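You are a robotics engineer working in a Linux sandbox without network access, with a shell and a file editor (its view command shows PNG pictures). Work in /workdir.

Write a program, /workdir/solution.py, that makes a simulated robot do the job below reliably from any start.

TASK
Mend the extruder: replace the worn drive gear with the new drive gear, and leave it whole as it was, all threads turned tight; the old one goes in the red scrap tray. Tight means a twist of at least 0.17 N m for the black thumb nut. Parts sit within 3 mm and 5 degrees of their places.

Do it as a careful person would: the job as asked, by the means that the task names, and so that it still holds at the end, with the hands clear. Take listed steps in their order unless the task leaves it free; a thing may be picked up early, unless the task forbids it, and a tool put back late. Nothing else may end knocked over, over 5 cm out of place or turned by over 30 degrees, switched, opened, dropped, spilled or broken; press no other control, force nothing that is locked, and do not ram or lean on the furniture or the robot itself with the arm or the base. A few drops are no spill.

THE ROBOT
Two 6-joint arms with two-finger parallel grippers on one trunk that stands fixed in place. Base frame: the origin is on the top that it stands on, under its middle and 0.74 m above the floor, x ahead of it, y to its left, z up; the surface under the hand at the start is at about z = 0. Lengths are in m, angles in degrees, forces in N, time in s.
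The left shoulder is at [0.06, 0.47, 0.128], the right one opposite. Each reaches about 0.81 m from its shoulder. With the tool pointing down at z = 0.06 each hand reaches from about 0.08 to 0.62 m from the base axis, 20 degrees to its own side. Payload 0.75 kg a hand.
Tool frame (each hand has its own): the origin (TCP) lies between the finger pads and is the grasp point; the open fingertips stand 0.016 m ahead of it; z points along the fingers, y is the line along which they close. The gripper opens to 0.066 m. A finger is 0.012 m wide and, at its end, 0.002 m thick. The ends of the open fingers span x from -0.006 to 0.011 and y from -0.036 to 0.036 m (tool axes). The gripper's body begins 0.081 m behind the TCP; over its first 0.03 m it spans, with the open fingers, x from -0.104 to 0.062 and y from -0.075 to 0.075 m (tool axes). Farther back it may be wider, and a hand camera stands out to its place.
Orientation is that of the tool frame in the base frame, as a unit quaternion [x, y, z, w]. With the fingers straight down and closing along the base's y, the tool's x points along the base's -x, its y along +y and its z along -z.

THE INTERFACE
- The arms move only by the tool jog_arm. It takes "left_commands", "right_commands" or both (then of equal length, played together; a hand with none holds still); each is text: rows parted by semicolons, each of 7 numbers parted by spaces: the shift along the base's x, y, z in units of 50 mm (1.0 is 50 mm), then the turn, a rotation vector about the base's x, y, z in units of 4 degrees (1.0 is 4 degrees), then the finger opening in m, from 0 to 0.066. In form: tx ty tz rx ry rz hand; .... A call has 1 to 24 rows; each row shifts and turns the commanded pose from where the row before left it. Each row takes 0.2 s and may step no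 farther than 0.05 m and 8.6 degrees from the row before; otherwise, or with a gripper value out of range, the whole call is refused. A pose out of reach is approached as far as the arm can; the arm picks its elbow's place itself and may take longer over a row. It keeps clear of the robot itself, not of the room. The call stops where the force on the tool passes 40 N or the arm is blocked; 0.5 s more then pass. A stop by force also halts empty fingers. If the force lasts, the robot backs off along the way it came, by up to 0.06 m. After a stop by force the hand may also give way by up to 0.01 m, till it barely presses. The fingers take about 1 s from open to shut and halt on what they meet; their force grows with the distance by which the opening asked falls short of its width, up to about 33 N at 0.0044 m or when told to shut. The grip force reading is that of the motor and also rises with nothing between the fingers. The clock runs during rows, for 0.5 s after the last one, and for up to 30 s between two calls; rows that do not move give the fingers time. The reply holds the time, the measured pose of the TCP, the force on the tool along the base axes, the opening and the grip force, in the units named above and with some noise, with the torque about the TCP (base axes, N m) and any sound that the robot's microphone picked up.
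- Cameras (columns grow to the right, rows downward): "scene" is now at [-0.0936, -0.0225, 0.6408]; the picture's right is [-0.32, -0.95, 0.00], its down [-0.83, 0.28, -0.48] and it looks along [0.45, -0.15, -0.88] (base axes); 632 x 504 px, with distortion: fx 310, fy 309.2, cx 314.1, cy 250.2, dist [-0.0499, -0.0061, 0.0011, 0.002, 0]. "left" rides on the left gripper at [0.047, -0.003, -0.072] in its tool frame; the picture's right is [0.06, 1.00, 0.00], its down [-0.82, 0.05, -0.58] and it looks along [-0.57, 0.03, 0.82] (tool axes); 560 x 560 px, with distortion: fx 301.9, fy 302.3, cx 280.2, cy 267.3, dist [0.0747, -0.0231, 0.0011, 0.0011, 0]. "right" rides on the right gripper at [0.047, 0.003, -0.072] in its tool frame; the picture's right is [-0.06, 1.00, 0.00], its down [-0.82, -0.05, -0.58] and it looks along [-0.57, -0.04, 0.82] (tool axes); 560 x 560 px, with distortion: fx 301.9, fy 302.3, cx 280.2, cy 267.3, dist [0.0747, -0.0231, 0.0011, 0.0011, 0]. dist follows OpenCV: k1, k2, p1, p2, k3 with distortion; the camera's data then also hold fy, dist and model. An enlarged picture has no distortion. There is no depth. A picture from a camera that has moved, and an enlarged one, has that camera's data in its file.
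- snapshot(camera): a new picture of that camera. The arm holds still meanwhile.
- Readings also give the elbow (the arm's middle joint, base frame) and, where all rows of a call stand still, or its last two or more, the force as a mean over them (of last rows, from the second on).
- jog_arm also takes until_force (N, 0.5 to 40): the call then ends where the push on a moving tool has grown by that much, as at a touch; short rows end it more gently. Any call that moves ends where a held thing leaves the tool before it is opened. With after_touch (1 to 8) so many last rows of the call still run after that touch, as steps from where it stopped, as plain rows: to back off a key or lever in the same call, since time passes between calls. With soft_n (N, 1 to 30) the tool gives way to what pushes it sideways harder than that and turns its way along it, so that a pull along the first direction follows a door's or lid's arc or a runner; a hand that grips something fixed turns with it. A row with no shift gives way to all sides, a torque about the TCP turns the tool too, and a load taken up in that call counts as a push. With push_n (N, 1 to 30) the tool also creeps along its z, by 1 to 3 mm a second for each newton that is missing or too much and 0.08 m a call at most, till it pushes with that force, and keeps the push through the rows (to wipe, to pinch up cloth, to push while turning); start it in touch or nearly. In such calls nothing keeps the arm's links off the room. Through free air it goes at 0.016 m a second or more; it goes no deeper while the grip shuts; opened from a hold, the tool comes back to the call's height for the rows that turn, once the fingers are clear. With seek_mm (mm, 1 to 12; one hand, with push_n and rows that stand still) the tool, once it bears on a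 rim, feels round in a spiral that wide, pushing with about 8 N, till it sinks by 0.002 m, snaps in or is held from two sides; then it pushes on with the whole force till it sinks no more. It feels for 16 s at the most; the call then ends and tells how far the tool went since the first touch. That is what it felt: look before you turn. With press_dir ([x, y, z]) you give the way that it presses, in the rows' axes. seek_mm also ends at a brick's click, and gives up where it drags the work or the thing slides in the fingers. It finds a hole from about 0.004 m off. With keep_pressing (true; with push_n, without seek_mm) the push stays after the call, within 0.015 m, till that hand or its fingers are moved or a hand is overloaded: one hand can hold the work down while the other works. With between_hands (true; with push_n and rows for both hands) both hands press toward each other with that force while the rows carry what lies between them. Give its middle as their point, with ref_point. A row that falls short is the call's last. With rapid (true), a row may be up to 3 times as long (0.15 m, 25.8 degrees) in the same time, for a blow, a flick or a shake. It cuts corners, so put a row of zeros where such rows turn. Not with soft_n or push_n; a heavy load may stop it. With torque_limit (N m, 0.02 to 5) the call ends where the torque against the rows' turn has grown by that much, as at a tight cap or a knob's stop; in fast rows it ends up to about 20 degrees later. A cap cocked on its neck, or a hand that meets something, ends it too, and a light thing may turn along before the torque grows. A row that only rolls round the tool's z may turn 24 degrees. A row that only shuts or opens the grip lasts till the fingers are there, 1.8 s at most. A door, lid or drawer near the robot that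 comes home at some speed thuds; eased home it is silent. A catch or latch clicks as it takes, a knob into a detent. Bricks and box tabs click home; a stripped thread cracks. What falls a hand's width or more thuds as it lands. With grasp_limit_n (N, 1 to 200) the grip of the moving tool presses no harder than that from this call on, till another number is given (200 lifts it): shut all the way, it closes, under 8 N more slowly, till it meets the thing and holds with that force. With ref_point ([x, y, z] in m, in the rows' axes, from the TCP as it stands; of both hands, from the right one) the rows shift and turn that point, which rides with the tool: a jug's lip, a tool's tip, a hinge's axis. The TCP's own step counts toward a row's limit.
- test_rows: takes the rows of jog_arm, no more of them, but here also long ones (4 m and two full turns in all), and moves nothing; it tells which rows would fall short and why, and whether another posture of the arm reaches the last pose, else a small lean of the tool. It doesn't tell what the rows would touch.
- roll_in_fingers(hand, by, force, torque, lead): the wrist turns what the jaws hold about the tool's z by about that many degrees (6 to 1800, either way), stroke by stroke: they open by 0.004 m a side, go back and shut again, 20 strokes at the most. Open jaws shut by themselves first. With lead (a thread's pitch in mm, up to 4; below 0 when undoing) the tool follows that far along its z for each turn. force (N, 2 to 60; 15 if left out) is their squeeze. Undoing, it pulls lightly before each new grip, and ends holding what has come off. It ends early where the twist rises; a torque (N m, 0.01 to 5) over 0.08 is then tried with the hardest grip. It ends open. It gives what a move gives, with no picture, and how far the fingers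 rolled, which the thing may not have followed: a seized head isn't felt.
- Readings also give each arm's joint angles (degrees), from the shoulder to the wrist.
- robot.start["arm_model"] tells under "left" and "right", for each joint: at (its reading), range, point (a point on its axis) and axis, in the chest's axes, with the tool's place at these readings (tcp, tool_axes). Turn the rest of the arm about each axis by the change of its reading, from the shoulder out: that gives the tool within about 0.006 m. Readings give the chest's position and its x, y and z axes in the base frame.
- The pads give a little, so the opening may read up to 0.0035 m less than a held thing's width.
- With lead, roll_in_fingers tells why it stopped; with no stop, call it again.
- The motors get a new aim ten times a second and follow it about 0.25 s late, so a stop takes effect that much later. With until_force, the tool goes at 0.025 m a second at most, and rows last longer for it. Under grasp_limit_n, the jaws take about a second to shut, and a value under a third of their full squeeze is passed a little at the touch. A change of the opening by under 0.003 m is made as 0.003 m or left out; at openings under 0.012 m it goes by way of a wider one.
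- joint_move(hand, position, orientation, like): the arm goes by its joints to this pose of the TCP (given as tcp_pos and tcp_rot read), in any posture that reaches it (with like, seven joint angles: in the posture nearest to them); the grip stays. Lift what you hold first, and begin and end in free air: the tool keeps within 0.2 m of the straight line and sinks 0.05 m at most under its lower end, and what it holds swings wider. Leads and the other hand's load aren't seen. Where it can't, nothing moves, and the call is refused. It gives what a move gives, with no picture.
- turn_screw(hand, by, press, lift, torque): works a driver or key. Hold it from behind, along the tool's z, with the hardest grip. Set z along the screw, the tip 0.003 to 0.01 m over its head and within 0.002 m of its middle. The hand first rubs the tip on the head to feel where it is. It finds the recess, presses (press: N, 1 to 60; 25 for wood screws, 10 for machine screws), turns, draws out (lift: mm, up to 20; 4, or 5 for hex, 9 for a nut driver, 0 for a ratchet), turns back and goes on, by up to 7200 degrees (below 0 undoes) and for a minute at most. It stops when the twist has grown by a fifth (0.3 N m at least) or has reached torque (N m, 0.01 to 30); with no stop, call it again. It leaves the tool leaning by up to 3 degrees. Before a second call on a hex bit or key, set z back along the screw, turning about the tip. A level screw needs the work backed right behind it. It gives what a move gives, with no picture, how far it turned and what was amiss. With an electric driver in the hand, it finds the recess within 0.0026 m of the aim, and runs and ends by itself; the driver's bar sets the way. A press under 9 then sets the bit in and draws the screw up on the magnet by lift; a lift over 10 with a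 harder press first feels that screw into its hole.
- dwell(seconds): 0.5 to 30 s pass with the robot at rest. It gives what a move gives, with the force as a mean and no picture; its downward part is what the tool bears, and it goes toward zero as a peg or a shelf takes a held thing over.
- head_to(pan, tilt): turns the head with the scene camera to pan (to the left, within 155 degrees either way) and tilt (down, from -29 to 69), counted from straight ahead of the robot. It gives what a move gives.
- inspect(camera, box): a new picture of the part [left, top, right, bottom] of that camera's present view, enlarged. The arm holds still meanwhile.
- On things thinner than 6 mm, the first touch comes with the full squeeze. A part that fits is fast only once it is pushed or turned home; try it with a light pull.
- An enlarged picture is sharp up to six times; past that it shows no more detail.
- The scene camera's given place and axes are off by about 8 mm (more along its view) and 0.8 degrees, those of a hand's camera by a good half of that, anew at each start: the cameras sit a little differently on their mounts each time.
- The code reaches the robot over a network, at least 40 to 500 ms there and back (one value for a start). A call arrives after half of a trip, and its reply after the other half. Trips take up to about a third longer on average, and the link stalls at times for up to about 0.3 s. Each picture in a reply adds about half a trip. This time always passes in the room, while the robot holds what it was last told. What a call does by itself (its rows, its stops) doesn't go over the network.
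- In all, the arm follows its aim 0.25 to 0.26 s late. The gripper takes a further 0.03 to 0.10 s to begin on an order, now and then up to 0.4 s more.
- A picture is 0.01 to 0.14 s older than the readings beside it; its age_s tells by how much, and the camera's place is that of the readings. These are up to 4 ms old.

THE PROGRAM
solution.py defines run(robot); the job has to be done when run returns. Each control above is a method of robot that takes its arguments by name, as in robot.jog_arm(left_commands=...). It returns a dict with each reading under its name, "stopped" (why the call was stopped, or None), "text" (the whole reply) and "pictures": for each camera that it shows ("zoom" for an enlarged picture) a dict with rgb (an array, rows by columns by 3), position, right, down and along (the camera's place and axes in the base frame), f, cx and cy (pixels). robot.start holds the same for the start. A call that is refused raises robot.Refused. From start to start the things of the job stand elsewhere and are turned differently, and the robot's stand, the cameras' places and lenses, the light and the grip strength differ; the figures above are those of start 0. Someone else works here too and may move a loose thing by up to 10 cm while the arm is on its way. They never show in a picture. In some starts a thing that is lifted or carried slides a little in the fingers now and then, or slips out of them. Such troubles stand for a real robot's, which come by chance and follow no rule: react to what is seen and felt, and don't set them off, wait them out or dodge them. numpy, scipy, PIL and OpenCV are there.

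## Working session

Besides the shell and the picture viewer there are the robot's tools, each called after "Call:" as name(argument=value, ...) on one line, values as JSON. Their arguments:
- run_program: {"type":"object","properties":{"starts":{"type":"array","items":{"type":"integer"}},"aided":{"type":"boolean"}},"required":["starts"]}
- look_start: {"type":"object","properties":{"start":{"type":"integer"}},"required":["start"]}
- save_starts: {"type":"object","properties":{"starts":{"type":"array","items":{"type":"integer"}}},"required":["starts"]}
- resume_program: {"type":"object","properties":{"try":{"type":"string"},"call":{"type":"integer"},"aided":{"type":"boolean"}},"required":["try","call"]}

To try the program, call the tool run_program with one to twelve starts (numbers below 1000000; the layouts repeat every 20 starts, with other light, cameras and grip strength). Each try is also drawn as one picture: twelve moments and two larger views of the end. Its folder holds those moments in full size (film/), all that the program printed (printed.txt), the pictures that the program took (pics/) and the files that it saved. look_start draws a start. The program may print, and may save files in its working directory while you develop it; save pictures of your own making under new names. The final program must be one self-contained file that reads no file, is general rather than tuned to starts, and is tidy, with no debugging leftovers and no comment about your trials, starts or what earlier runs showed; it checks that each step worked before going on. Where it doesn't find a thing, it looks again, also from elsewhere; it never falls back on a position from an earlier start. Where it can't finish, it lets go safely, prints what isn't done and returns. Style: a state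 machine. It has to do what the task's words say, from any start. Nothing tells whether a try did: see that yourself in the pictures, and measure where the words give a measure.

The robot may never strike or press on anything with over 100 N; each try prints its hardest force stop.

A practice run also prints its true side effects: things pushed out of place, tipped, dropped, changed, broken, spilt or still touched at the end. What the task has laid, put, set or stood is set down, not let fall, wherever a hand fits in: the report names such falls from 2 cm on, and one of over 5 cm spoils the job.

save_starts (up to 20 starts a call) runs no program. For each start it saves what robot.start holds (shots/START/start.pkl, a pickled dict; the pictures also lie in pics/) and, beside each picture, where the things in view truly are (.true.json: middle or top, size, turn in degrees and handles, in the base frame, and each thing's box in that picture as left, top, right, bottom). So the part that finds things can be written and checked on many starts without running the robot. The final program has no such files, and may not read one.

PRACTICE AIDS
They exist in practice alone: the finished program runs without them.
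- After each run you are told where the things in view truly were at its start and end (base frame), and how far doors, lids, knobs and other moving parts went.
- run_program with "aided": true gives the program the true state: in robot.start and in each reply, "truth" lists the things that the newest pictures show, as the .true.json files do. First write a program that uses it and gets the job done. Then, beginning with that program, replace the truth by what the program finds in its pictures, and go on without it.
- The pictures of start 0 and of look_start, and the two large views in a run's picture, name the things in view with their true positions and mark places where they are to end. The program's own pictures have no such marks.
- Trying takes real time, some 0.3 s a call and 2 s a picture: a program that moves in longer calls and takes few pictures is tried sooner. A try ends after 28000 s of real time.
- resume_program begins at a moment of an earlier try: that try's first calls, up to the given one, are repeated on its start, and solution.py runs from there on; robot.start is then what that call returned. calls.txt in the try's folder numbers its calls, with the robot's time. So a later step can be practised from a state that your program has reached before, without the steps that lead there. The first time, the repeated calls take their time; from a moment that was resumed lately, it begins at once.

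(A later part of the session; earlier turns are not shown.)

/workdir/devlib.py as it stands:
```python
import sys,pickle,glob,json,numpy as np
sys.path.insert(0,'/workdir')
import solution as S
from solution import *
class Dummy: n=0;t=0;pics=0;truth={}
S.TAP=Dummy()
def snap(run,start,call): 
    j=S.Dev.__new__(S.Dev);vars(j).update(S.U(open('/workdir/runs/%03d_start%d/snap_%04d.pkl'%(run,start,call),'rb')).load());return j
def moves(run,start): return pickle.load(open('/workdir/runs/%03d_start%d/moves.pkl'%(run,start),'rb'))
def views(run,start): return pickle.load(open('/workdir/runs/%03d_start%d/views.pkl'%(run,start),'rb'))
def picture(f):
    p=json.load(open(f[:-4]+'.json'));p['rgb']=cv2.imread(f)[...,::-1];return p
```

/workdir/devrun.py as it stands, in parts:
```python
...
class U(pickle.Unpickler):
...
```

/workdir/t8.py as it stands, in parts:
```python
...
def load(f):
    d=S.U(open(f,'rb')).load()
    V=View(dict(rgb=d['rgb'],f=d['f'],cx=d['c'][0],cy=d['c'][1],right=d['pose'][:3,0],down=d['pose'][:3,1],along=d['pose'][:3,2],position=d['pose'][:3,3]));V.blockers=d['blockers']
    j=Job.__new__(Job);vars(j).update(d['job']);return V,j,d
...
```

Call:
run_program(starts=[21,24,27,30], aided=true)

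```text
start 21: the program ran to its end; ended at 4284 s after 1792 calls; force stops 0; side effects: none; picture: runs/046_start21/film.png
truly, at the start (base frame, m): extruder middle [0.238, 0.0, 0.051], turned -96.0 degrees; new drive gear middle [0.234, 0.17, 0.016], turned -86.0 degrees; extruder cover middle [0.238, 0.0, 0.084], turned -96.0 degrees; black thumb nut middle [0.236, -0.024, 0.096], turned -96.0 degrees; scrap top [0.24, -0.185, 0.004], turned -105.0 degrees; extruder leaflet middle [0.476, -0.072, 0.133], turned -90.0 degrees; blue parts tray middle [0.234, 0.17, 0.006], turned -86.0 degrees; red scrap tray middle [0.24, -0.185, 0.013], turned -105.0 degrees; teal refill coil middle [0.45, 0.42, 0.018], turned -172.0 degrees
truly, at the end (base frame, m): extruder middle [0.239, -0.001, 0.051], turned -97.0 degrees; new drive gear middle [0.239, -0.001, 0.068], turned -180.0 degrees; extruder cover middle [0.111, 0.163, 0.015], turned -79.0 degrees; black thumb nut middle [0.367, 0.02, 0.007], turned 101.0 degrees; worn drive gear middle [0.241, -0.183, 0.014], turned -110.0 degrees; scrap top [0.24, -0.185, 0.004], turned -105.0 degrees; red scrap tray middle [0.24, -0.185, 0.013], turned -105.0 degrees; teal refill coil middle [0.45, 0.42, 0.018], turned -172.0 degrees; blue parts tray middle [0.236, 0.17, 0.006], turned -86.0 degrees; extruder leaflet middle [0.476, -0.072, 0.133], turned -90.0 degrees
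343 regroup
  the cover is missing
344 survey
350 search
363 pick_up
  the cover is missing
368 survey
374 search
393 pick_up
  the cover is missing
397 survey
403 search
  the cover is not to be found
459 regroup
459 survey
464 search
492 pick_up
  the cover is missing
495 survey
500 search
532 pick_up
  the cover is missing
535 survey
540 search
564 pick_up
  the cover is missing
567 survey
572 search
595 pick_up
  the cover is missing
597 survey
602 search
624 pick_up
  the cover is missing
629 survey
635 search
655 pick_up
  the cover is missing
659 survey
665 search
684 pick_up
  the cover is missing
689 survey
695 search
722 pick_up
  the cover is missing
725 survey
730 search
  the cover is not to be found
807 regroup
807 survey
812 search
  the cover is not to be found
888 regroup
888 survey
893 search
915 pick_up
  the cover is missing
919 survey
925 search
954 pick_up
  the cover is missing
957 survey
962 search
968 pick_up
  the cover is missing
973 survey
978 search
997 pick_up
1001 pick_up
1005 pick_up
  the cover is missing
1009 survey
1014 search
1037 pick_up
  the cover is missing
1041 survey
1046 search
1070 pick_up
  the cover is missing
1073 survey
1078 search
1117 pick_up
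  the cover is missing
1121 survey
1125 search
1153 pick_up
1156 pick_up
  the cover is missing
1159 survey
1164 search
1181 pick_up
  the cover is missing
1190 survey
1195 search
1218 pick_up
  the cover is missing
1222 survey
1227 search
1256 pick_up
  the cover is missing
1259 survey
1264 search
1301 pick_up
  the cover is missing
1304 survey
1309 search
1325 pick_up
  the cover is missing
1328 survey
1332 search
1355 pick_up
  the cover is missing
1357 survey
1362 search
1379 pick_up
  the cover is missing
1382 survey
1386 search
1416 pick_up
  the cover is missing
1420 survey
1426 search
1445 pick_up
  the cover is missing
1449 survey
1455 search
1482 pick_up
  the cover is missing
1485 survey
1490 search
  the cover is not to be found
1567 regroup
1567 survey
1572 search
1594 pick_up
  the cover is missing
1596 survey
1601 search
1621 pick_up
  the cover is missing
1624 survey
1629 search
1658 pick_up
  the cover is missing
1661 survey
1666 search
1690 pick_up
  the cover is missing
1693 survey
1698 search
1719 pick_up
  the cover is missing
1723 survey
1729 search
1758 pick_up
  the cover is missing
1761 survey
1766 search
1790 regroup
1790 withdraw
not done: the cover is not fitted, the thumb nut is not fitted, the nut is not tight
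calls 1792 pics 938 cpu 1429

start 24: the program ran to its end; ended at 1343 s after 649 calls; force stops 0; side effects: none; picture: runs/046_start24/film.png
truly, at the start (base frame, m): extruder middle [0.289, 0.04, 0.051], turned -96.0 degrees; new drive gear middle [0.231, 0.191, 0.016], turned -104.0 degrees; extruder cover middle [0.289, 0.04, 0.084], turned -96.0 degrees; black thumb nut middle [0.287, 0.016, 0.096], turned -96.0 degrees; scrap top [0.221, -0.168, 0.004], turned -84.0 degrees; extruder leaflet middle [0.483, -0.015, 0.133], turned -83.0 degrees; blue parts tray middle [0.231, 0.191, 0.006], turned -104.0 degrees; red scrap tray middle [0.221, -0.168, 0.013], turned -84.0 degrees; teal refill coil middle [0.45, 0.42, 0.018], turned -172.0 degrees
truly, at the end (base frame, m): extruder middle [0.284, 0.041, 0.051], turned -103.0 degrees; new drive gear middle [0.284, 0.041, 0.068], turned 25.0 degrees; extruder cover middle [0.284, 0.041, 0.084], turned -103.0 degrees; black thumb nut middle [0.278, 0.018, 0.096], turned -61.0 degrees; worn drive gear middle [0.221, -0.169, 0.014], turned 32.0 degrees; scrap top [0.221, -0.168, 0.004], turned -84.0 degrees; blue parts tray middle [0.233, 0.185, 0.006], turned -106.0 degrees; teal refill coil middle [0.45, 0.42, 0.018], turned -172.0 degrees; red scrap tray middle [0.221, -0.168, 0.013], turned -84.0 degrees; extruder leaflet middle [0.494, -0.016, 0.133], turned -84.0 degrees
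0 survey
9 unscrew
117 park
  dropped on purpose
120 regroup
  the thumb nut is missing
121 survey
126 search
141 take_off
  the fingers missed the cover
151 regroup
151 survey
157 take_off
174 park
  dropped on purpose
177 regroup
  the cover is missing
178 survey
183 search
188 take_off
217 scrap
  dropped on purpose
220 regroup
227 survey
231 take_off
246 scrap
263 pick_up
274 fit
  dropped on purpose
277 regroup
  the new gear is missing
278 survey
283 search
286 pick_up
297 fit
322 pick_up
331 fit
  dropped on purpose
334 regroup
  the cover is missing
335 survey
340 search
343 pick_up
356 fit
383 pick_up
386 pick_up
389 pick_up
392 pick_up
  the thumb nut is missing
395 survey
401 search
435 pick_up
444 fit
  dropped on purpose
447 regroup
  the thumb nut is missing
448 survey
453 search
486 pick_up
505 fit
505 park
517 pick_up
530 fit
552 tighten
  twist on the nut: 0.38 N m
645 check
the extruder is mended
calls 649 pics 184 cpu 287

start 27: the program ran to its end; ended at 3841 s after 1789 calls; force stops 0; side effects: none; picture: runs/046_start27/film.png
truly, at the start (base frame, m): extruder middle [0.286, -0.042, 0.051], turned -124.0 degrees; new drive gear middle [0.3, 0.194, 0.016], turned -74.0 degrees; extruder cover middle [0.286, -0.042, 0.084], turned -124.0 degrees; black thumb nut middle [0.273, -0.062, 0.096], turned -124.0 degrees; scrap top [0.275, -0.232, 0.004], turned -100.0 degrees; red scrap tray middle [0.275, -0.232, 0.013], turned -100.0 degrees; extruder leaflet middle [0.527, -0.075, 0.133], turned -86.0 degrees; blue parts tray middle [0.3, 0.194, 0.006], turned -74.0 degrees; teal refill coil middle [0.5, 0.37, 0.018], turned -172.0 degrees
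truly, at the end (base frame, m): extruder middle [0.285, -0.043, 0.051], turned -123.0 degrees; new drive gear middle [0.285, -0.043, 0.068], turned 105.0 degrees; extruder cover middle [0.19, 0.029, 0.015], turned -152.0 degrees; black thumb nut middle [0.166, -0.152, 0.007], turned -66.0 degrees; worn drive gear middle [0.275, -0.232, 0.014], turned -135.0 degrees; scrap top [0.275, -0.232, 0.004], turned -100.0 degrees; red scrap tray middle [0.275, -0.232, 0.013], turned -100.0 degrees; blue parts tray middle [0.299, 0.194, 0.006], turned -74.0 degrees; teal refill coil middle [0.5, 0.37, 0.018], turned -172.0 degrees; extruder leaflet middle [0.527, -0.075, 0.133], turned -86.0 degrees
s missing
341 survey
346 search
360 pick_up
  the cover is missing
363 survey
368 search
388 pick_up
  the cover is missing
391 survey
396 search
  the cover is not to be found
453 regroup
453 survey
457 search
482 pick_up
  the cover is missing
485 survey
490 search
504 pick_up
  the cover is missing
507 survey
512 search
525 pick_up
  the cover is missing
528 survey
533 search
  the cover is not to be found
605 regroup
605 survey
610 search
634 pick_up
  the cover is missing
637 survey
642 search
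656 pick_up
  the cover is missing
659 survey
664 search
683 pick_up
  the cover is missing
686 survey
691 search
  the cover is not to be found
754 regroup
754 survey
759 search
776 pick_up
  the cover is missing
779 survey
784 search
817 pick_up
  the cover is missing
820 survey
825 search
858 pick_up
  the cover is missing
861 survey
866 search
880 pick_up
  the cover is missing
883 survey
888 search
901 pick_up
  the cover is missing
904 survey
909 search
918 pick_up
  the cover is missing
922 survey
926 search
957 pick_up
  the cover is missing
960 survey
965 search
979 pick_up
  the cover is missing
982 survey
987 search
1015 pick_up
  the cover is missing
1017 survey
1021 search
1035 pick_up
  the cover is missing
1038 survey
1043 search
1056 pick_up
  the cover is missing
1059 survey
1064 search
1106 pick_up
  the cover is missing
1110 survey
1114 search
1146 pick_up
  the cover is missing
1149 survey
1154 search
  the cover is not to be found
1207 regroup
1207 survey
1212 search
1256 pick_up
  the cover is missing
1260 survey
1265 search
1288 pick_up
  the cover is missing
1291 survey
1296 search
  the cover is not to be found
1368 regroup
1368 survey
1373 search
1430 pick_up
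  the cover is missing
1434 survey
1439 search
1462 pick_up
  the cover is missing
1464 survey
1469 search
  the cover is not to be found
1530 regroup
1530 survey
1535 search
1549 pick_up
  the cover is missing
1552 survey
1557 search
1570 pick_up
  the cover is missing
1573 survey
1578 search
  the cover is not to be found
1650 regroup
1650 survey
1655 search
1688 pick_up
  the cover is missing
1691 survey
1696 search
1710 pick_up
  the cover is missing
1713 survey
1718 search
1738 pick_up
  the cover is missing
1741 survey
1746 search
1760 pick_up
  the cover is missing
1763 survey
1768 search
1781 pick_up
  the cover is missing
1784 survey
1789 regroup
1789 withdraw
not done: the cover is not fitted, the thumb nut is not fitted, the nut is not tight
calls 1789 pics 977 cpu 1318

start 30: the program ran to its end; ended at 846 s after 429 calls; force stops 0; side effects: none; picture: runs/046_start30/film.png
truly, at the start (base frame, m): extruder middle [0.266, -0.017, 0.051], turned -138.0 degrees; new drive gear middle [0.288, 0.181, 0.016], turned -89.0 degrees; extruder cover middle [0.266, -0.017, 0.084], turned -138.0 degrees; black thumb nut middle [0.248, -0.033, 0.096], turned -138.0 degrees; scrap top [0.279, -0.228, 0.004], turned -60.0 degrees; red scrap tray middle [0.279, -0.228, 0.013], turned -60.0 degrees; extruder leaflet middle [0.525, -0.134, 0.133], turned -84.0 degrees; blue parts tray middle [0.288, 0.181, 0.006], turned -89.0 degrees; teal refill coil middle [0.5, 0.37, 0.018], turned -172.0 degrees
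truly, at the end (base frame, m): extruder middle [0.263, -0.019, 0.051], turned -135.0 degrees; new drive gear middle [0.288, 0.181, 0.016], turned -89.0 degrees; extruder cover middle [0.263, -0.019, 0.084], turned -135.0 degrees; black thumb nut middle [0.157, -0.194, 0.007], turned -49.0 degrees; scrap top [0.279, -0.228, 0.004], turned -60.0 degrees; red scrap tray middle [0.279, -0.228, 0.013], turned -60.0 degrees; blue parts tray middle [0.288, 0.181, 0.006], turned -89.0 degrees; teal refill coil middle [0.5, 0.37, 0.018], turned -172.0 degrees; extruder leaflet middle [0.525, -0.134, 0.133], turned -84.0 degrees
0 survey
9 unscrew
110 park
  dropped on purpose
113 regroup
  the thumb nut is missing
114 survey
121 search
128 take_off
144 park
  dropped on purpose
147 regroup
148 survey
153 park
  the right arm was stopped: stopped in row 15 (right hand): the held thing left the tool; the commanded pose is now the measured one
154 regroup
  the cover is missing
155 survey
160 search
  the extruder is not where it was
220 regroup
220 survey
224 search
  the extruder is not where it was
284 regroup
284 survey
288 search
328 take_off
  the fingers missed the worn gear
336 regroup
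336 survey
341 take_off
  the fingers missed the worn gear
350 regroup
350 survey
355 take_off
  the fingers missed the worn gear
363 regroup
363 survey
368 take_off
  the fingers missed the worn gear
378 regroup
378 survey
383 take_off
  the fingers missed the worn gear
391 regroup
391 survey
396 take_off
  the extruder is not where it was
398 regroup
398 survey
402 take_off
  the extruder is not where it was
404 regroup
404 survey
408 take_off
  the extruder is not where it was
410 regroup
410 survey
414 take_off
  the extruder is not where it was
416 regroup
416 survey
420 take_off
  the extruder is not where it was
422 regroup
422 survey
426 take_off
  the extruder is not where it was
428 regroup
428 withdraw
not done: the new gear is not fitted, the cover is not fitted, the thumb nut is not fitted, the worn gear is not in the scrap tray, the nut is not tight
calls 429 pics 194 cpu 288
```

```bash
cd /workdir; for s in 21 27; do echo "## $s"; grep -E 'DROPPED|LOST|identify|SETBACK|MOVED|STOP' runs/046_start$s/log.txt | head -32 | cut -c1-170; done
```

```text
## 21
 104   205 DROPPED [ 239.42  -27.74  156.82 -144.08  165.47]
 104   205 SETBACK dropped on purpose
 105   207 LOST thumb nut [ 245.88  -22.51  137.06 -143.78   15.99] ([0.367, 0.02, 0.007], 101.0, 180)
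 128   267  identify thumb nut 0.19 [ 250.69 -122.94   14.78    0.03    0.03    1.  ] ([0.367, 0.02, 0.007], 101.0, 180)
 129   267  identify thumb nut 0.48 [366.67  25.73   5.13   0.02  -0.04   1.  ] ([0.367, 0.02, 0.007], 101.0, 180)
 150   306 DROPPED [ 238.13  -11.43  165.13 -109.26  173.45]
 150   306 SETBACK dropped on purpose
 151   308 LOST cover [239.28  -0.83 144.41 -95.97   6.23] ([0.239, 0.0, 0.084], -96.0, 0)
 204   410 DROPPED [246.49   1.33 129.27  69.79 174.46]
 204   410 SETBACK dropped on purpose
 205   412 LOST worn gear [244.45  -3.44 104.06  77.36   6.04] ([0.239, -0.001, 0.068], -102.0, 0)
 264   519 DROPPED [239.38 171.44  68.   -14.25 161.74]
 264   519 SETBACK dropped on purpose
 265   521 LOST new gear [233.56 172.71  42.68 -16.75   6.3 ] ([0.256, 0.152, 0.015], 41.0, 90)
 273   535  identify new gear 0.48 [254.48 155.67  12.82  -0.66   0.75  -0.04] ([0.256, 0.152, 0.015], 41.0, 90)
 343   676 DROPPED [114.06 155.47  99.87 112.51 179.88]
 343   676 SETBACK dropped on purpose
 344   677 LOST cover [ 120.68  178.43   82.4  -105.9     0.23] ([0.111, 0.163, 0.015], -79.0, 90)
 354   698  identify cover 0.30 [ 98.49 171.71   8.63   0.03   0.     1.  ] ([0.111, 0.163, 0.015], -79.0, 90)
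 355   698  identify cover 0.29 [101.62 155.36   1.97   0.04  -0.02   1.  ] ([0.111, 0.163, 0.015], -79.0, 90)
 356   698  identify cover 0.32 [227.97  15.47  28.91  -0.04  -0.04   1.  ] ([0.111, 0.163, 0.015], -79.0, 90)
 357   698  identify cover 0.35 [ 202.6  -124.87   19.99   -0.01   -0.03    1.  ] ([0.111, 0.163, 0.015], -79.0, 90)
 361   711  identify cover 0.33 [100.47 161.45  13.49   0.04  -0.01   1.  ] ([0.111, 0.163, 0.015], -79.0, 90)
 362   711  identify cover 0.37 [102.92 146.03  -2.57   0.04  -0.01   1.  ] ([0.111, 0.163, 0.015], -79.0, 90)
 363   711  identify cover 0.51 [240.95  25.33  30.59   0.01   0.04   1.  ] ([0.111, 0.163, 0.015], -79.0, 90)
 368   735 LOST cover [240.87  25.11  25.59 173.26   2.64] ([0.111, 0.163, 0.015], -79.0, 90)
 379   761  identify cover 0.40 [226.91  16.31  23.16  -0.02   0.01   1.  ] ([0.111, 0.163, 0.015], -79.0, 90)
 380   761  identify cover 0.24 [103.13 154.02   0.59   0.    -0.03   1.  ] ([0.111, 0.163, 0.015], -79.0, 90)
 381   761  identify cover 0.31 [100.21 168.66   7.38   0.    -0.02   1.  ] ([0.111, 0.163, 0.015], -79.0, 90)
 382   761  identify cover 0.32 [ 203.67 -125.3    20.47   -0.05   -0.06    1.  ] ([0.111, 0.163, 0.015], -79.0, 90)
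 386   775  identify cover 0.28 [ 237.24 -129.67   13.66   -0.02    0.      1.  ] ([0.111, 0.163, 0.015], -79.0, 90)
 387   775  identify cover 0.32 [236.07  28.73  84.22  -0.     0.11   0.99] ([0.111, 0.163, 0.015], -79.0, 90)
## 27
  97   187 DROPPED [ 269.44  -65.38  107.67 -140.69  155.84]
  97   187 SETBACK dropped on purpose
 138   265 DROPPED [279.61 -46.31 157.98  57.85 171.29]
 138   265 SETBACK dropped on purpose
 139   267 LOST cover [ 280.71  -44.62  140.99 -123.55    9.95] ([0.183, 0.016, 0.005], -119.0, 0)
 148   283  identify cover 0.86 [180.83  12.32   6.37   0.     0.     1.  ] ([0.183, 0.016, 0.005], -119.0, 0)
 170   320 DROPPED [285.84 -40.54  80.67  52.19 172.59]
 170   320 SETBACK dropped on purpose
 214   405 DROPPED [303.4  201.71  59.71  33.87 123.84]
 214   405 SETBACK dropped on purpose
 215   407 LOST new gear [287.7  191.68  43.86  35.71  28.99] ([0.29, 0.209, 0.014], -28.0, 90)
 223   421  identify new gear 0.60 [287.41 211.04  11.66   0.47   0.88  -0.05] ([0.29, 0.209, 0.014], -28.0, 90)
 272   516 DROPPED [171.29  -2.41  92.59 149.61 179.13]
 272   516 SETBACK dropped on purpose
 273   518 LOST cover [ 180.9    14.46   76.76 -119.35    0.48] ([0.19, 0.029, 0.015], -152.0, 90)
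 281   533  identify cover 0.34 [195.77  19.14  11.97  -0.1    0.17   0.98] ([0.19, 0.029, 0.015], -152.0, 90)
 282   533  identify cover 0.32 [189.26  14.01   7.02  -0.1    0.17   0.98] ([0.19, 0.029, 0.015], -152.0, 90)
 283   533  identify cover 0.35 [ 257.12 -175.83   16.12    0.03   -0.01    1.  ] ([0.19, 0.029, 0.015], -152.0, 90)
 284   533  identify cover 0.41 [277.26 -27.51  24.16  -0.01   0.01   1.  ] ([0.19, 0.029, 0.015], -152.0, 90)
 288   546  identify cover 0.30 [189.68  16.85   8.92  -0.06   0.13   0.99] ([0.19, 0.029, 0.015], -152.0, 90)
 289   546  identify cover 0.34 [200.23  21.82   6.51  -0.06   0.13   0.99] ([0.19, 0.029, 0.015], -152.0, 90)
 290   546  identify cover 0.31 [ 254.15 -174.95   16.74   -0.04   -0.01    1.  ] ([0.19, 0.029, 0.015], -152.0, 90)
 291   546  identify cover 0.22 [ 242.2  -283.06    6.11   -0.02    0.01    1.  ] ([0.19, 0.029, 0.015], -152.0, 90)
 296   564  identify cover 0.12 [ 247.44 -166.38   12.25    0.02    0.08    1.  ] ([0.19, 0.029, 0.015], -152.0, 90)
 297   564  identify cover 0.21 [ 339.99 -223.99    9.18   -0.02    0.03    1.  ] ([0.19, 0.029, 0.015], -152.0, 90)
 298   564  identify cover 0.47 [275.11 -69.49  70.19   0.09  -0.05   0.99] ([0.19, 0.029, 0.015], -152.0, 90)
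 300   575 LOST cover [ 274.64  -69.24   65.22 -123.08    6.1 ] ([0.19, 0.029, 0.015], -152.0, 90)
 311   599  identify cover 0.30 [197.95  20.71  11.69  -0.09   0.18   0.98] ([0.19, 0.029, 0.015], -152.0, 90)
 312   599  identify cover 0.27 [183.12  12.05   6.2   -0.06   0.19   0.98] ([0.19, 0.029, 0.015], -152.0, 90)
 313   599  identify cover 0.33 [ 232.96 -181.36   20.57   -0.16    0.03    0.99] ([0.19, 0.029, 0.015], -152.0, 90)
 314   599  identify cover 0.41 [275.92 -24.68  22.76  -0.01   0.01   1.  ] ([0.19, 0.029, 0.015], -152.0, 90)
 319   616  identify cover 0.40 [175.98  28.51   7.81  -0.08   0.11   0.99] ([0.19, 0.029, 0.015], -152.0, 90)
```

```bash
cd /workdir && awk '$1>=140 && $1<=340' runs/046_start30/log.txt | grep -vE 'tray|settle|leaflet' | cut -c1-190 | head -130
```

```text
 140   266    push [-0.18 -0.02  2.13] F [ 0.9  1.2 -9.2] tw 0.01 w 28.80
 141   268    push [ 0.05 -0.02  2.47] F [ 0.6  1.6 -7.9] tw 0.03 w 28.80
 142   269    push [0.22 0.04 1.51] F [ 2.   1.7 -8.5] tw 0.00 w 28.80
 143   269  part cover 0.67 [ 0.    0.13  0.84 -0.49  1.01 -0.19] ([0.263, -0.018, 0.115], -135.0, 0)
 143   269  part cover 0.67 [-0.01 -0.    0.01  0.02  0.03 -0.  ] ([0.263, -0.018, 0.115], -135.0, 0)
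 143   269  part cover 0.67 [ 0.74  0.72 -0.04  4.18 -4.26  0.03] ([0.263, -0.018, 0.115], -135.0, 0)
 143   269  part cover 0.67 [-0.75 -0.72 -0.05 -4.15  4.32 -0.04] ([0.263, -0.018, 0.115], -135.0, 0)
 143   269  held True [-6.24  0.08 16.42] [-0.02 -0.01 -1.  ] w 28.80
 144   269  locate 0.74 [-0.32 -0.58  0.28  1.14 -0.53  0.17]
 144   269 == park cover
 147   275 DROPPED [258.41 -24.72 123.62  42.11 168.62]
 147   275 SETBACK dropped on purpose
 147   275 == regroup cover
 148   276    push [-0.09 -0.61 -0.09] F [-3.9 -8.7  0.1] tw -0.06 w 20.00
 148   276 == survey cover
 152   283 SAID ['taken']
 153   283  scene [ 265.16  -19.78    0.38 -135.48    1.84] ([0.263, -0.019, 0.051], -135.0, 0)
 153   283 == park cover
 153   283  spots [(np.float64(0.2), [160.0, -160.0]), (np.float64(0.2), [160.0, -200.0]), (np.float64(0.3), [120.0, -180.0]), (np.float64(0.5), [80.0, -180.0]), (np.float64(0.5), [140.0, -1
 154   292 STOP stopped in row 15 (right hand): the held thing left the tool; the commanded pose is now the measured one
 154   292 SETBACK the right arm was stopped: stopped in row 15 (right hand): the held thing left the tool; the commanded pose is now the measured one
 154   292 == regroup cover
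 155   293    push [-0.01  0.04  0.13] F [1.3 1.7 1.2] tw 0.00 w 0.00
 155   293 LOST cover [ 160.28 -161.96   49.79 -134.89    0.69] ([0.263, -0.018, 0.084], -135.0, 0)
 155   293 == survey 
 159   300 SAID ['taken']
 160   300  scene [ 265.16  -19.78    0.38 -135.48    1.84] ([0.263, -0.019, 0.051], -135.0, 0)
 160   300 == search 
 160   300  suspects [[224.0, -215.0], [302.0, -170.0], [278.0, -302.0], [356.0, -254.0]] ([0.263, -0.018, 0.084], -135.0, 0)
 162   307  suspects [[302.0, -164.0], [347.0, -242.0], [218.0, -215.0], [248.0, -194.0]] ([0.263, -0.018, 0.084], -135.0, 0)
 163   307  identify cover 0.15 [ 284.54 -156.32    1.73   -0.03   -0.      1.  ] ([0.263, -0.018, 0.084], -135.0, 0)
 164   307  identify cover 0.19 [ 351.43 -229.06   11.17   -0.15   -0.15    0.98] ([0.263, -0.018, 0.084], -135.0, 0)
 165   307  identify cover 0.30 [ 232.4  -229.63    4.52    0.04    0.01    1.  ] ([0.263, -0.018, 0.084], -135.0, 0)
 166   307  identify cover 0.18 [ 250.43 -176.55   14.2     0.08   -0.13    0.99] ([0.263, -0.018, 0.084], -135.0, 0)
 169   317  suspects [[218.0, -218.0], [305.0, -170.0], [260.0, -266.0], [329.0, -206.0]] ([0.263, -0.018, 0.084], -135.0, 0)
 170   317  identify cover 0.29 [ 237.22 -209.96   12.88   -0.04    0.04    1.  ] ([0.263, -0.018, 0.084], -135.0, 0)
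 171   317  identify cover 0.16 [ 315.86 -176.4    15.11    0.03   -0.04    1.  ] ([0.263, -0.018, 0.084], -135.0, 0)
 172   317  identify cover 0.11 [ 257.45 -263.25    5.13    0.04    0.01    1.  ] ([0.263, -0.018, 0.084], -135.0, 0)
 173   317  identify cover 0.17 [ 331.74 -194.41   10.12    0.01   -0.03    1.  ] ([0.263, -0.018, 0.084], -135.0, 0)
 176   329  suspects [[239.0, -197.0], [296.0, -167.0], [347.0, -251.0], [317.0, -269.0]] ([0.263, -0.018, 0.084], -135.0, 0)
 177   329  identify cover 0.10 [ 238.81 -205.69    6.74    0.01    0.01    1.  ] ([0.263, -0.018, 0.084], -135.0, 0)
 178   329  identify cover 0.15 [ 284.66 -177.02    4.76   -0.01   -0.02    1.  ] ([0.263, -0.018, 0.084], -135.0, 0)
 179   329  identify cover 0.18 [ 343.13 -267.45    9.31   -0.05    0.04    1.  ] ([0.263, -0.018, 0.084], -135.0, 0)
 180   329  identify cover 0.24 [ 318.18 -280.5    10.53   -0.16    0.28    0.95] ([0.263, -0.018, 0.084], -135.0, 0)
 183   341  suspects [[245.0, -188.0], [215.0, -203.0], [329.0, -209.0], [260.0, -290.0]] ([0.263, -0.018, 0.084], -135.0, 0)
 184   341  identify cover 0.25 [ 241.38 -178.95   13.01    0.11   -0.14    0.98] ([0.263, -0.018, 0.084], -135.0, 0)
 185   341  identify cover 0.20 [ 224.14 -189.63   14.64    0.1    -0.15    0.98] ([0.263, -0.018, 0.084], -135.0, 0)
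 186   341  identify cover 0.20 [ 342.09 -215.55    9.3    -0.08    0.02    1.  ] ([0.263, -0.018, 0.084], -135.0, 0)
 187   341  identify cover 0.24 [ 272.31 -279.89   11.24    0.04   -0.06    1.  ] ([0.263, -0.018, 0.084], -135.0, 0)
 190   352  suspects [[242.0, -185.0], [293.0, -158.0], [296.0, -269.0], [338.0, -245.0]] ([0.263, -0.018, 0.084], -135.0, 0)
 191   352  identify cover 0.17 [ 246.91 -174.34   10.67    0.02   -0.03    1.  ] ([0.263, -0.018, 0.084], -135.0, 0)
 192   352  identify cover 0.16 [ 277.84 -157.64    8.81    0.09   -0.16    0.98] ([0.263, -0.018, 0.084], -135.0, 0)
 193   352  identify cover 0.03 [ 304.36 -258.58    7.66    0.01   -0.01    1.  ] ([0.263, -0.018, 0.084], -135.0, 0)
 194   352  identify cover 0.06 [ 342.37 -220.43   14.11   -0.03    0.      1.  ] ([0.263, -0.018, 0.084], -135.0, 0)
 197   364  suspects [[218.0, -218.0], [260.0, -299.0], [305.0, -164.0], [239.0, -248.0]] ([0.263, -0.018, 0.084], -135.0, 0)
 198   364  identify cover 0.26 [ 227.81 -230.47    3.93   -0.03    0.01    1.  ] ([0.263, -0.018, 0.084], -135.0, 0)
 199   364  identify cover 0.29 [ 255.55 -278.48    8.12   -0.13   -0.11    0.98] ([0.263, -0.018, 0.084], -135.0, 0)
 200   364  identify cover 0.20 [ 315.87 -170.24   10.71    0.06   -0.03    1.  ] ([0.263, -0.018, 0.084], -135.0, 0)
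 201   364  identify cover 0.36 [ 233.8  -241.56    6.59   -0.05    0.04    1.  ] ([0.263, -0.018, 0.084], -135.0, 0)
 203   374  suspects [] ([0.263, -0.018, 0.084], -135.0, 0)
 206   381  suspects [[242.0, -23.0], [269.0, -47.0], [329.0, -23.0], [272.0, -14.0]] ([0.263, -0.018, 0.084], -135.0, 0)
 207   381  identify cover 0.17 [251.66 -18.22  27.62  -0.01   0.02   1.  ] ([0.263, -0.018, 0.084], -135.0, 0)
 208   381  identify cover 0.34 [261.58 -36.09  26.13  -0.03   0.03   1.  ] ([0.263, -0.018, 0.084], -135.0, 0)
 209   381  identify cover 0.40 [229.28 -59.73  88.03   0.06   0.1    0.99] ([0.263, -0.018, 0.084], -135.0, 0)
 210   381  identify cover 0.29 [239.58 -32.15  69.68  -0.12  -0.02   0.99] ([0.263, -0.018, 0.084], -135.0, 0)
 213   400  suspects [[299.0, -161.0], [212.0, -206.0], [347.0, -245.0], [269.0, -173.0]] ([0.263, -0.018, 0.084], -135.0, 0)
 214   400  identify cover 0.16 [ 314.56 -166.08    8.72   -0.1    -0.01    1.  ] ([0.263, -0.018, 0.084], -135.0, 0)
 215   400  identify cover 0.15 [ 216.23 -192.57   10.95   -0.03    0.03    1.  ] ([0.263, -0.018, 0.084], -135.0, 0)
 216   400  identify cover 0.28 [ 345.   -219.44   11.03   -0.04   -0.02    1.  ] ([0.263, -0.018, 0.084], -135.0, 0)
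 217   400  identify cover 0.24 [ 260.49 -169.19    7.9     0.     -0.01    1.  ] ([0.263, -0.018, 0.084], -135.0, 0)
 220   415  locate 0.46 [ 3.54  2.08 -3.63 -0.    0.02  1.36]
 220   415 SETBACK the extruder is not where it was
 220   415 == regroup 
 220   415 == survey 
 223   424 SAID ['taken']
 224   424  scene [ 265.16  -19.78    0.38 -135.48    1.84] ([0.263, -0.019, 0.051], -135.0, 0)
 224   424 == search 
 224   424  suspects [[224.0, -218.0], [302.0, -170.0], [278.0, -302.0], [356.0, -254.0]] ([0.263, -0.018, 0.084], -135.0, 0)
 226   430  suspects [[302.0, -167.0], [347.0, -248.0], [218.0, -215.0], [251.0, -194.0]] ([0.263, -0.018, 0.084], -135.0, 0)
 227   430  identify cover 0.20 [ 288.17 -174.03   -2.52   -0.02   -0.      1.  ] ([0.263, -0.018, 0.084], -135.0, 0)
 228   430  identify cover 0.14 [ 344.23 -268.08    4.31   -0.1     0.16    0.98] ([0.263, -0.018, 0.084], -135.0, 0)
 229   430  identify cover 0.29 [ 231.83 -229.77    5.36   -0.03   -0.      1.  ] ([0.263, -0.018, 0.084], -135.0, 0)
 230   430  identify cover 0.14 [ 251.06 -177.12   12.15    0.01    0.02    1.  ] ([0.263, -0.018, 0.084], -135.0, 0)
 233   441  suspects [[218.0, -218.0], [257.0, -266.0], [308.0, -170.0], [329.0, -206.0]] ([0.263, -0.018, 0.084], -135.0, 0)
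 234   441  identify cover 0.33 [ 237.6  -211.35   15.87    0.04   -0.15    0.99] ([0.263, -0.018, 0.084], -135.0, 0)
 235   441  identify cover 0.09 [ 258.11 -265.56    7.68   -0.     -0.04    1.  ] ([0.263, -0.018, 0.084], -135.0, 0)
 236   441  identify cover 0.19 [ 315.31 -184.75   10.19    0.09   -0.07    0.99] ([0.263, -0.018, 0.084], -135.0, 0)
 237   441  identify cover 0.18 [ 329.95 -191.28    8.93   -0.02    0.02    1.  ] ([0.263, -0.018, 0.084], -135.0, 0)
 240   452  suspects [[242.0, -197.0], [296.0, -167.0], [347.0, -251.0], [320.0, -266.0]] ([0.263, -0.018, 0.084], -135.0, 0)
 241   452  identify cover 0.14 [ 245.48 -202.22    6.38    0.      0.      1.  ] ([0.263, -0.018, 0.084], -135.0, 0)
 242   452  identify cover 0.17 [ 285.97 -176.39    4.38    0.      0.      1.  ] ([0.263, -0.018, 0.084], -135.0, 0)
 243   452  identify cover 0.15 [ 345.56 -266.13    9.8    -0.03    0.05    1.  ] ([0.263, -0.018, 0.084], -135.0, 0)
 244   452  identify cover 0.18 [ 327.84 -275.55   11.85   -0.03    0.06    1.  ] ([0.263, -0.018, 0.084], -135.0, 0)
 247   464  suspects [[245.0, -188.0], [215.0, -203.0], [329.0, -209.0], [260.0, -290.0]] ([0.263, -0.018, 0.084], -135.0, 0)
 248   464  identify cover 0.23 [ 240.3  -179.16   12.58    0.07   -0.17    0.98] ([0.263, -0.018, 0.084], -135.0, 0)
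 249   464  identify cover 0.20 [ 223.66 -189.7    14.68    0.1    -0.15    0.98] ([0.263, -0.018, 0.084], -135.0, 0)
 250   464  identify cover 0.18 [ 341.25 -213.07    9.9    -0.04   -0.04    1.  ] ([0.263, -0.018, 0.084], -135.0, 0)
 251   464  identify cover 0.28 [ 272.9  -279.44   11.09    0.04   -0.06    1.  ] ([0.263, -0.018, 0.084], -135.0, 0)
 254   476  suspects [[239.0, -188.0], [290.0, -158.0], [293.0, -269.0], [338.0, -242.0]] ([0.263, -0.018, 0.084], -135.0, 0)
 255   476  identify cover 0.18 [ 243.97 -176.2    11.15    0.02   -0.03    1.  ] ([0.263, -0.018, 0.084], -135.0, 0)
 256   476  identify cover 0.18 [ 275.72 -158.47    8.29    0.09   -0.16    0.98] ([0.263, -0.018, 0.084], -135.0, 0)
 257   476  identify cover 0.03 [ 307.96 -271.56    5.94   -0.     -0.      1.  ] ([0.263, -0.018, 0.084], -135.0, 0)
 258   476  identify cover 0.28 [ 340.71 -217.77   14.08   -0.18   -0.11    0.98] ([0.263, -0.018, 0.084], -135.0, 0)
 261   488  suspects [[260.0, -296.0], [218.0, -215.0], [305.0, -161.0], [248.0, -263.0]] ([0.263, -0.018, 0.084], -135.0, 0)
 262   488  identify cover 0.29 [ 252.47 -272.78    7.56   -0.09   -0.07    0.99] ([0.263, -0.018, 0.084], -135.0, 0)
 263   488  identify cover 0.18 [ 229.28 -230.76    2.32    0.05    0.      1.  ] ([0.263, -0.018, 0.084], -135.0, 0)
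 264   488  identify cover 0.19 [ 319.24 -171.73    8.92    0.01    0.01    1.  ] ([0.263, -0.018, 0.084], -135.0, 0)
 265   488  identify cover 0.31 [ 253.88 -272.05    6.43   -0.12   -0.05    0.99] ([0.263, -0.018, 0.084], -135.0, 0)
 267   498  suspects [[212.0, -218.0]] ([0.263, -0.018, 0.084], -135.0, 0)
 268   498  identify cover 0.05 [ 224.03 -208.04   18.37    0.02   -0.      1.  ] ([0.263, -0.018, 0.084], -135.0, 0)
 270   504  suspects [[242.0, -23.0], [269.0, -50.0], [326.0, -23.0], [338.0, 10.0]] ([0.263, -0.018, 0.084], -135.0, 0)
 271   504  identify cover 0.30 [249.68 -19.68  28.41  -0.01   0.02   1.  ] ([0.263, -0.018, 0.084], -135.0, 0)
 272   504  identify cover 0.41 [257.35 -40.07  25.38  -0.01   0.01   1.  ] ([0.263, -0.018, 0.084], -135.0, 0)
 273   504  identify cover 0.33 [260.64 -41.64  57.51  -0.11  -0.15   0.98] ([0.263, -0.018, 0.084], -135.0, 0)
 274   504  identify cover 0.34 [232.88 -33.21  86.28   0.05   0.07   1.  ] ([0.263, -0.018, 0.084], -135.0, 0)
 277   522  suspects [[299.0, -164.0], [212.0, -206.0], [263.0, -176.0], [347.0, -245.0]] ([0.263, -0.018, 0.084], -135.0, 0)
 278   522  identify cover 0.16 [ 314.51 -166.65    9.73   -0.08   -0.02    1.  ] ([0.263, -0.018, 0.084], -135.0, 0)
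 279   522  identify cover 0.15 [ 216.08 -192.52   11.07   -0.01    0.02    1.  ] ([0.263, -0.018, 0.084], -135.0, 0)
 280   522  identify cover 0.25 [ 251.43 -174.07    7.47    0.     -0.04    1.  ] ([0.263, -0.018, 0.084], -135.0, 0)
 281   522  identify cover 0.28 [ 345.62 -219.77   11.     -0.05   -0.01    1.  ] ([0.263, -0.018, 0.084], -135.0, 0)
 284   538  locate 0.44 [ 3.6   1.97 -3.74  0.06 -0.02  1.27]
 284   538 SETBACK the extruder is not where it was
 284   538 == regroup 
 284   538 == survey 
 287   547 SAID ['taken']
 288   547  scene [ 265.16  -19.78    0.38 -135.48    1.84] ([0.263, -0.019, 0.051], -135.0, 0)
 288   547 == search 
 288   547  suspects [[221.0, -215.0], [299.0, -170.0], [272.0, -299.0], [353.0, -251.0]] ([0.263, -0.018, 0.084], -135.0, 0)
 290   553  suspects [[299.0, -164.0], [218.0, -215.0], [344.0, -242.0], [248.0, -194.0]] ([0.263, -0.018, 0.084], -135.0, 0)
 291   553  identify cover 0.20 [ 280.84 -157.59    1.7     0.07   -0.13    0.99] ([0.263, -0.018, 0.084], -135.0, 0)
```

```bash
cd /workdir && grep -E 'DROPPED|LOST|identify|SETBACK|MOVED|STOP|== |shut|plan' runs/046_start24/log.txt | cut -c1-190
```

```text
   0     0 == survey 
   9     8 == unscrew 
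 117   216 == park thumb nut
 120   222 DROPPED [274.93  25.56 131.63  86.29 160.39]
 120   222 SETBACK dropped on purpose
 120   222 == regroup thumb nut
 121   224 LOST thumb nut [274.95  30.61 108.41  79.92  18.73] ([0.285, 0.035, 0.098], 131.0, 44)
 121   224 == survey 
 126   232 == search 
 131   242  identify thumb nut 0.22 [225.83 -25.09  11.62   0.62   0.78   0.06] ([0.276, 0.027, 0.098], 82.0, 26)
 132   242  identify thumb nut 0.10 [370.57  56.84  18.42   0.97   0.23   0.12] ([0.276, 0.027, 0.098], 82.0, 26)
 133   242  identify thumb nut 0.14 [391.7  -46.31  26.72  -0.85  -0.51  -0.11] ([0.276, 0.027, 0.098], 82.0, 26)
 134   242  identify thumb nut 0.06 [ 198.79 -110.25   19.36    0.1    -0.99    0.02] ([0.276, 0.027, 0.098], 82.0, 26)
 138   260  identify thumb nut 0.35 [218.08  14.76  21.1   -0.99   0.12   0.09] ([0.276, 0.027, 0.098], 82.0, 26)
 139   260  identify thumb nut 0.35 [226.95  82.65  24.35  -1.     0.08   0.03] ([0.276, 0.027, 0.098], 82.0, 26)
 140   260  identify thumb nut 0.27 [265.14  29.98  96.18  -0.08   0.13   0.99] ([0.276, 0.027, 0.098], 82.0, 26)
 141   260  identify thumb nut 0.52 [258.19  61.2   75.36   0.99  -0.12   0.06] ([0.276, 0.027, 0.098], 82.0, 26)
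 141   260 == take_off 
 151   307 SETBACK the fingers missed the cover
 151   307 == regroup 
 151   307 == survey 
 157   318 == take_off 
 168   338  shut cover 28.90 [13.26  0.01 18.92] [ 63.29  29.82  72.21   1.32  75.8  -32.1 ]
 174   346 == park cover
 177   351 DROPPED [ 277.17   29.97  166.98 -100.65  156.36]
 177   351 SETBACK dropped on purpose
 177   351 == regroup cover
 178   353 LOST cover [277.24  34.98 144.2  -97.43  22.9 ] ([0.365, 0.04, 0.005], -83.0, 180)
 178   353 == survey 
 183   361 == search 
 188   371  identify cover 0.77 [355.05  44.72   7.33   0.     0.     1.  ] ([0.365, 0.04, 0.005], -83.0, 180)
 188   371 == take_off 
 209   434  shut worn gear 20.20 [ 4.3  -0.01 23.92] [ 64.5   42.4   53.06   1.9   81.66 133.5 ]
 217   444 == scrap worn gear
 220   450 DROPPED [282.49  38.19  77.28 -61.49 176.72]
 220   450 SETBACK dropped on purpose
 220   450 == regroup worn gear
 227   465 == survey 
 231   472 == take_off 
 240   493  shut worn gear 20.70 [ 2.84 -0.06 26.25] [ 65.01  41.34  54.27   0.7   80.85 146.3 ]
 246   500 == scrap worn gear
 263   529 == pick_up 
 263   529  plan left [231.86 191.52  30.69] [-0.25  0.07 -0.97] [ 52.58  14.38 113.03  10.94  62.34  34.24]
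 272   548  shut new gear 20.70 [-0.68  0.05 25.8 ] [ 52.31  14.29 113.36  12.31  63.08  33.21]
 274   550 == fit new gear
 277   556 DROPPED [228.36 192.66  83.36 -11.79 151.33]
 277   556 SETBACK dropped on purpose
 277   556 == regroup new gear
 278   557 LOST new gear [216.86 195.34  60.55 -14.37  14.16] ([0.262, 0.158, 0.015], 73.0, 90)
 278   557 == survey 
 283   564 == search 
 286   570  identify new gear 0.55 [252.06 163.67  16.41   0.96  -0.26   0.12] ([0.262, 0.158, 0.015], 73.0, 90)
 286   570 == pick_up 
 286   570  plan left [258.39 161.96  29.12] [-0.46  0.12 -0.88] [  48.79   27.8    95.19   16.25   78.7  -150.08]
 295   590  shut new gear 20.90 [-9.21  0.04 19.2 ] [  48.26   31.76   90.28   17.09   84.76 -151.8 ]
 297   592 == fit new gear
 322   645 == pick_up 
 322   645  plan left [358.05  19.83  20.39] [-0. -0. -1.] [ 56.27  44.81  61.15   0.96  71.41 -25.15]
 326   654 MOVED extruder leaflet [ 6. -1.  0.] 0.00 0 hands [0.36 0.01 0.02] [ 0.28 -0.35  0.21]
 329   658  shut cover 29.20 [23.87  0.02 18.41] [ 56.08  44.87  60.72   0.99  71.83 -24.99]
 331   660 == fit cover
 334   665 DROPPED [361.31  28.35  77.82 -85.68 171.48]
 334   665 SETBACK dropped on purpose
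 334   665 == regroup cover
 335   666 LOST cover [358.49  49.32  55.15 -81.8    8.01] ([0.369, 0.045, 0.056], -82.0, 172)
 335   666 == survey 
 340   674 == search 
 343   681  identify cover 0.76 [355.62  42.99   7.04   0.    -0.01   1.  ] ([0.369, 0.045, 0.056], -82.0, 172)
 343   681 == pick_up 
 343   681  plan right [355.36  21.58  21.41] [-0.    0.27 -0.96] [ 55.75  42.25  66.51   7.73  58.99 -34.04]
 354   705  shut cover 29.40 [-15.84   0.01  24.6 ] [ 55.65  43.24  64.73   7.39  60.51 -35.7 ]
 356   707 == fit cover
 383   758 == pick_up 
 383   758  plan left [251.97  61.92  84.42] [ 0.47 -0.06 -0.88] [ 75.94  17.41 100.03 -31.3   53.81 -92.29]
 386   767 == pick_up 
 386   767  plan left [246.73  52.11  87.06] [ 0.21 -0.03 -0.98] [  70.45   20.51   90.65  -11.29   61.16 -110.59]
 389   772 == pick_up 
 389   772  plan left [249.67  60.96  86.39] [ 0.53 -0.08 -0.85] [ 77.69  16.71 102.18 -36.62  52.39 -88.75]
 392   778 == pick_up 
 392   778  plan left [267.63  47.56  90.08] [-0.58  0.08 -0.81] [  53.39   44.25   55.95   26.56  102.38 -131.43]
 395   787 LOST thumb nut [254.06  49.41  78.46  -7.76  90.88] ([0.249, 0.05, 0.026], -156.0, 90)
 395   787 == survey 
 401   801 == search 
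 406   810  identify thumb nut 0.23 [258.64  38.52  77.38  -0.99   0.1   -0.07] ([0.249, 0.05, 0.026], -156.0, 90)
 407   810  identify thumb nut 0.39 [239.79  54.96  31.61  -0.41   0.91   0.  ] ([0.249, 0.05, 0.026], -156.0, 90)
 408   810  identify thumb nut 0.23 [269.42  73.85 107.2   -0.11  -0.99   0.04] ([0.249, 0.05, 0.026], -156.0, 90)
 409   810  identify thumb nut 0.34 [257.87  40.6   67.08   0.91   0.41   0.01] ([0.249, 0.05, 0.026], -156.0, 90)
 413   844  identify thumb nut 0.22 [430.63 390.64  15.7    0.4    0.92  -0.05] ([0.249, 0.05, 0.026], -156.0, 90)
 414   844  identify thumb nut 0.35 [459.58 485.91  16.87   0.19   0.98   0.  ] ([0.249, 0.05, 0.026], -156.0, 90)
 415   844  identify thumb nut 0.15 [406.83 470.61  14.11   0.87  -0.49   0.02] ([0.249, 0.05, 0.026], -156.0, 90)
 419   855  identify thumb nut 0.28 [442.74 392.08  14.45  -0.27   0.96  -0.06] ([0.249, 0.05, 0.026], -156.0, 90)
 420   855  identify thumb nut 0.14 [505.04 451.67   9.31  -0.79  -0.6   -0.11] ([0.249, 0.05, 0.026], -156.0, 90)
 421   855  identify thumb nut 0.35 [447.87 473.06  12.64   0.93  -0.36  -0.01] ([0.249, 0.05, 0.026], -156.0, 90)
 426   873  identify thumb nut 0.09 [328.67 -22.27  23.09   0.98   0.21  -0.  ] ([0.249, 0.05, 0.026], -156.0, 90)
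 427   873  identify thumb nut 0.39 [298.11  20.27  24.29  -0.97   0.11   0.22] ([0.249, 0.05, 0.026], -156.0, 90)
 428   873  identify thumb nut 0.09 [401.43 -83.48  17.08   0.88   0.46   0.07] ([0.249, 0.05, 0.026], -156.0, 90)
 429   873  identify thumb nut 0.17 [303.52   3.16  91.52   0.99  -0.1    0.06] ([0.249, 0.05, 0.026], -156.0, 90)
 433   893  identify thumb nut 0.27 [244.99 121.99  16.42  -0.96   0.27   0.03] ([0.249, 0.05, 0.026], -156.0, 90)
 434   893  identify thumb nut 0.16 [226.8  122.8    5.85  -0.05  -0.1   -0.99] ([0.249, 0.05, 0.026], -156.0, 90)
 435   893  identify thumb nut 0.54 [238.97  53.24  26.78  -0.42   0.91  -0.04] ([0.249, 0.05, 0.026], -156.0, 90)
 435   893 == pick_up 
 435   893  plan right [233.32  51.13  37.73] [ 0.65  0.27 -0.71] [ 84.5   34.47  88.48 -58.83  49.    98.62]
 442   915  shut thumb nut 13.80 [ 5.11 -7.   13.22] [ 83.89  33.37  89.8  -59.8   46.82  99.91]
 444   917 == fit thumb nut
 447   927 DROPPED [234.02  50.66  64.46  24.87 121.48]
 447   927 SETBACK dropped on purpose
 447   927 == regroup thumb nut
 448   928 LOST thumb nut [245.43  47.85  54.06 116.71  91.15] ([0.252, 0.053, 0.026], -154.0, 90)
 448   928 == survey 
 453   937 == search 
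 458   947  identify thumb nut 0.41 [242.3   58.54  29.93  -0.44   0.9    0.01] ([0.252, 0.053, 0.026], -154.0, 90)
 459   947  identify thumb nut 0.24 [221.81  46.99  24.    -0.99   0.14  -0.04] ([0.252, 0.053, 0.026], -154.0, 90)
 460   947  identify thumb nut 0.28 [258.44  47.49  65.04   0.97  -0.26   0.  ] ([0.252, 0.053, 0.026], -154.0, 90)
 461   947  identify thumb nut 0.24 [255.61  73.49 101.34  -0.99   0.11   0.01] ([0.252, 0.053, 0.026], -154.0, 90)
 465   978  identify thumb nut 0.24 [419.75 403.07   9.26   0.97   0.23   0.05] ([0.252, 0.053, 0.026], -154.0, 90)
 466   978  identify thumb nut 0.20 [466.65 408.77  17.75  -0.96   0.26  -0.13] ([0.252, 0.053, 0.026], -154.0, 90)
 467   978  identify thumb nut 0.33 [460.51 485.87  18.36   0.19   0.98   0.01] ([0.252, 0.053, 0.026], -154.0, 90)
 468   978  identify thumb nut 0.16 [424.8  474.32  17.1    0.12  -0.99   0.08] ([0.252, 0.053, 0.026], -154.0, 90)
 471   991  identify thumb nut 0.26 [436.4  391.16  13.71  -0.02   1.    -0.03] ([0.252, 0.053, 0.026], -154.0, 90)
 472   991  identify thumb nut 0.22 [501.75 457.17   8.53  -0.84  -0.53  -0.1 ] ([0.252, 0.053, 0.026], -154.0, 90)
 473   991  identify thumb nut 0.24 [434.53 492.31  16.17  -0.03   1.     0.07] ([0.252, 0.053, 0.026], -154.0, 90)
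 478  1008  identify thumb nut 0.16 [266.35 -30.67  10.32  -0.47  -0.87   0.13] ([0.252, 0.053, 0.026], -154.0, 90)
 479  1008  identify thumb nut 0.08 [259.25  31.21  22.15   0.5   -0.86   0.05] ([0.252, 0.053, 0.026], -154.0, 90)
 480  1008  identify thumb nut 0.13 [ 274.01 -121.42   11.71    1.     -0.04    0.03] ([0.252, 0.053, 0.026], -154.0, 90)
 481  1008  identify thumb nut 0.08 [384.89  21.51  13.3    0.97   0.22  -0.05] ([0.252, 0.053, 0.026], -154.0, 90)
 486  1030  identify thumb nut 0.54 [241.75  60.29  30.02  -0.43   0.9    0.  ] ([0.252, 0.053, 0.026], -154.0, 90)
 486  1030 == pick_up 
 486  1030  plan left [233.87  56.54  38.97] [ 0.42  0.2  -0.88] [ 78.72  30.33  88.51 -27.97  68.54 -62.19]
 503  1063  shut thumb nut 13.80 [-0.73  7.   11.14] [ 77.85  31.22  86.94 -27.42  69.62 -62.41]
 505  1065 == fit thumb nut
 505  1065 == park thumb nut
 517  1097 == pick_up 
 517  1097  plan left [ 92.65 185.46  21.04] [ 0.72  0.   -0.69] [111.09  15.1  129.43 -46.45  62.97 145.23]
 528  1118  shut thumb nut 23.80 [-4.18  0.04 18.78] [110.99  15.03 129.11 -46.39  63.7  145.3 ]
 530  1120 == fit thumb nut
 552  1162 == tighten 
 631  1317 STOP stopped in row 14 (left hand): the torque grew by the amount asked; the commanded pose is now the measured one
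 645  1334 == check 
```

```bash
cd /workdir && cat > t12.py <<'E'
from devlib import *
import sys
ims=[]
for f in sys.argv[1:]:
    d=S.U(open(f,'rb')).load();im=cv2.resize(d['rgb'][...,::-1],(560,560));im=(255*(im/255)**.75).astype(np.uint8)
    cv2.putText(im,f[5:]+str(d['truth'][2]),(4,22),0,.6,(0,255,255),2);ims.append(im)
while len(ims)%3: ims.append(0*ims[0])
cv2.imwrite('tmp/m.png',np.vstack([np.hstack(ims[k:k+3]) for k in range(0,len(ims),3)]))
E
python3 t12.py runs/046_start21/id_0129.pkl runs/046_start24/id_0188.pkl runs/046_start27/id_0148.pkl runs/046_start21/id_0354.pkl runs/046_start24/id_0343.pkl runs/046_start24/id_0140.pkl
```

```text
(no output)
```

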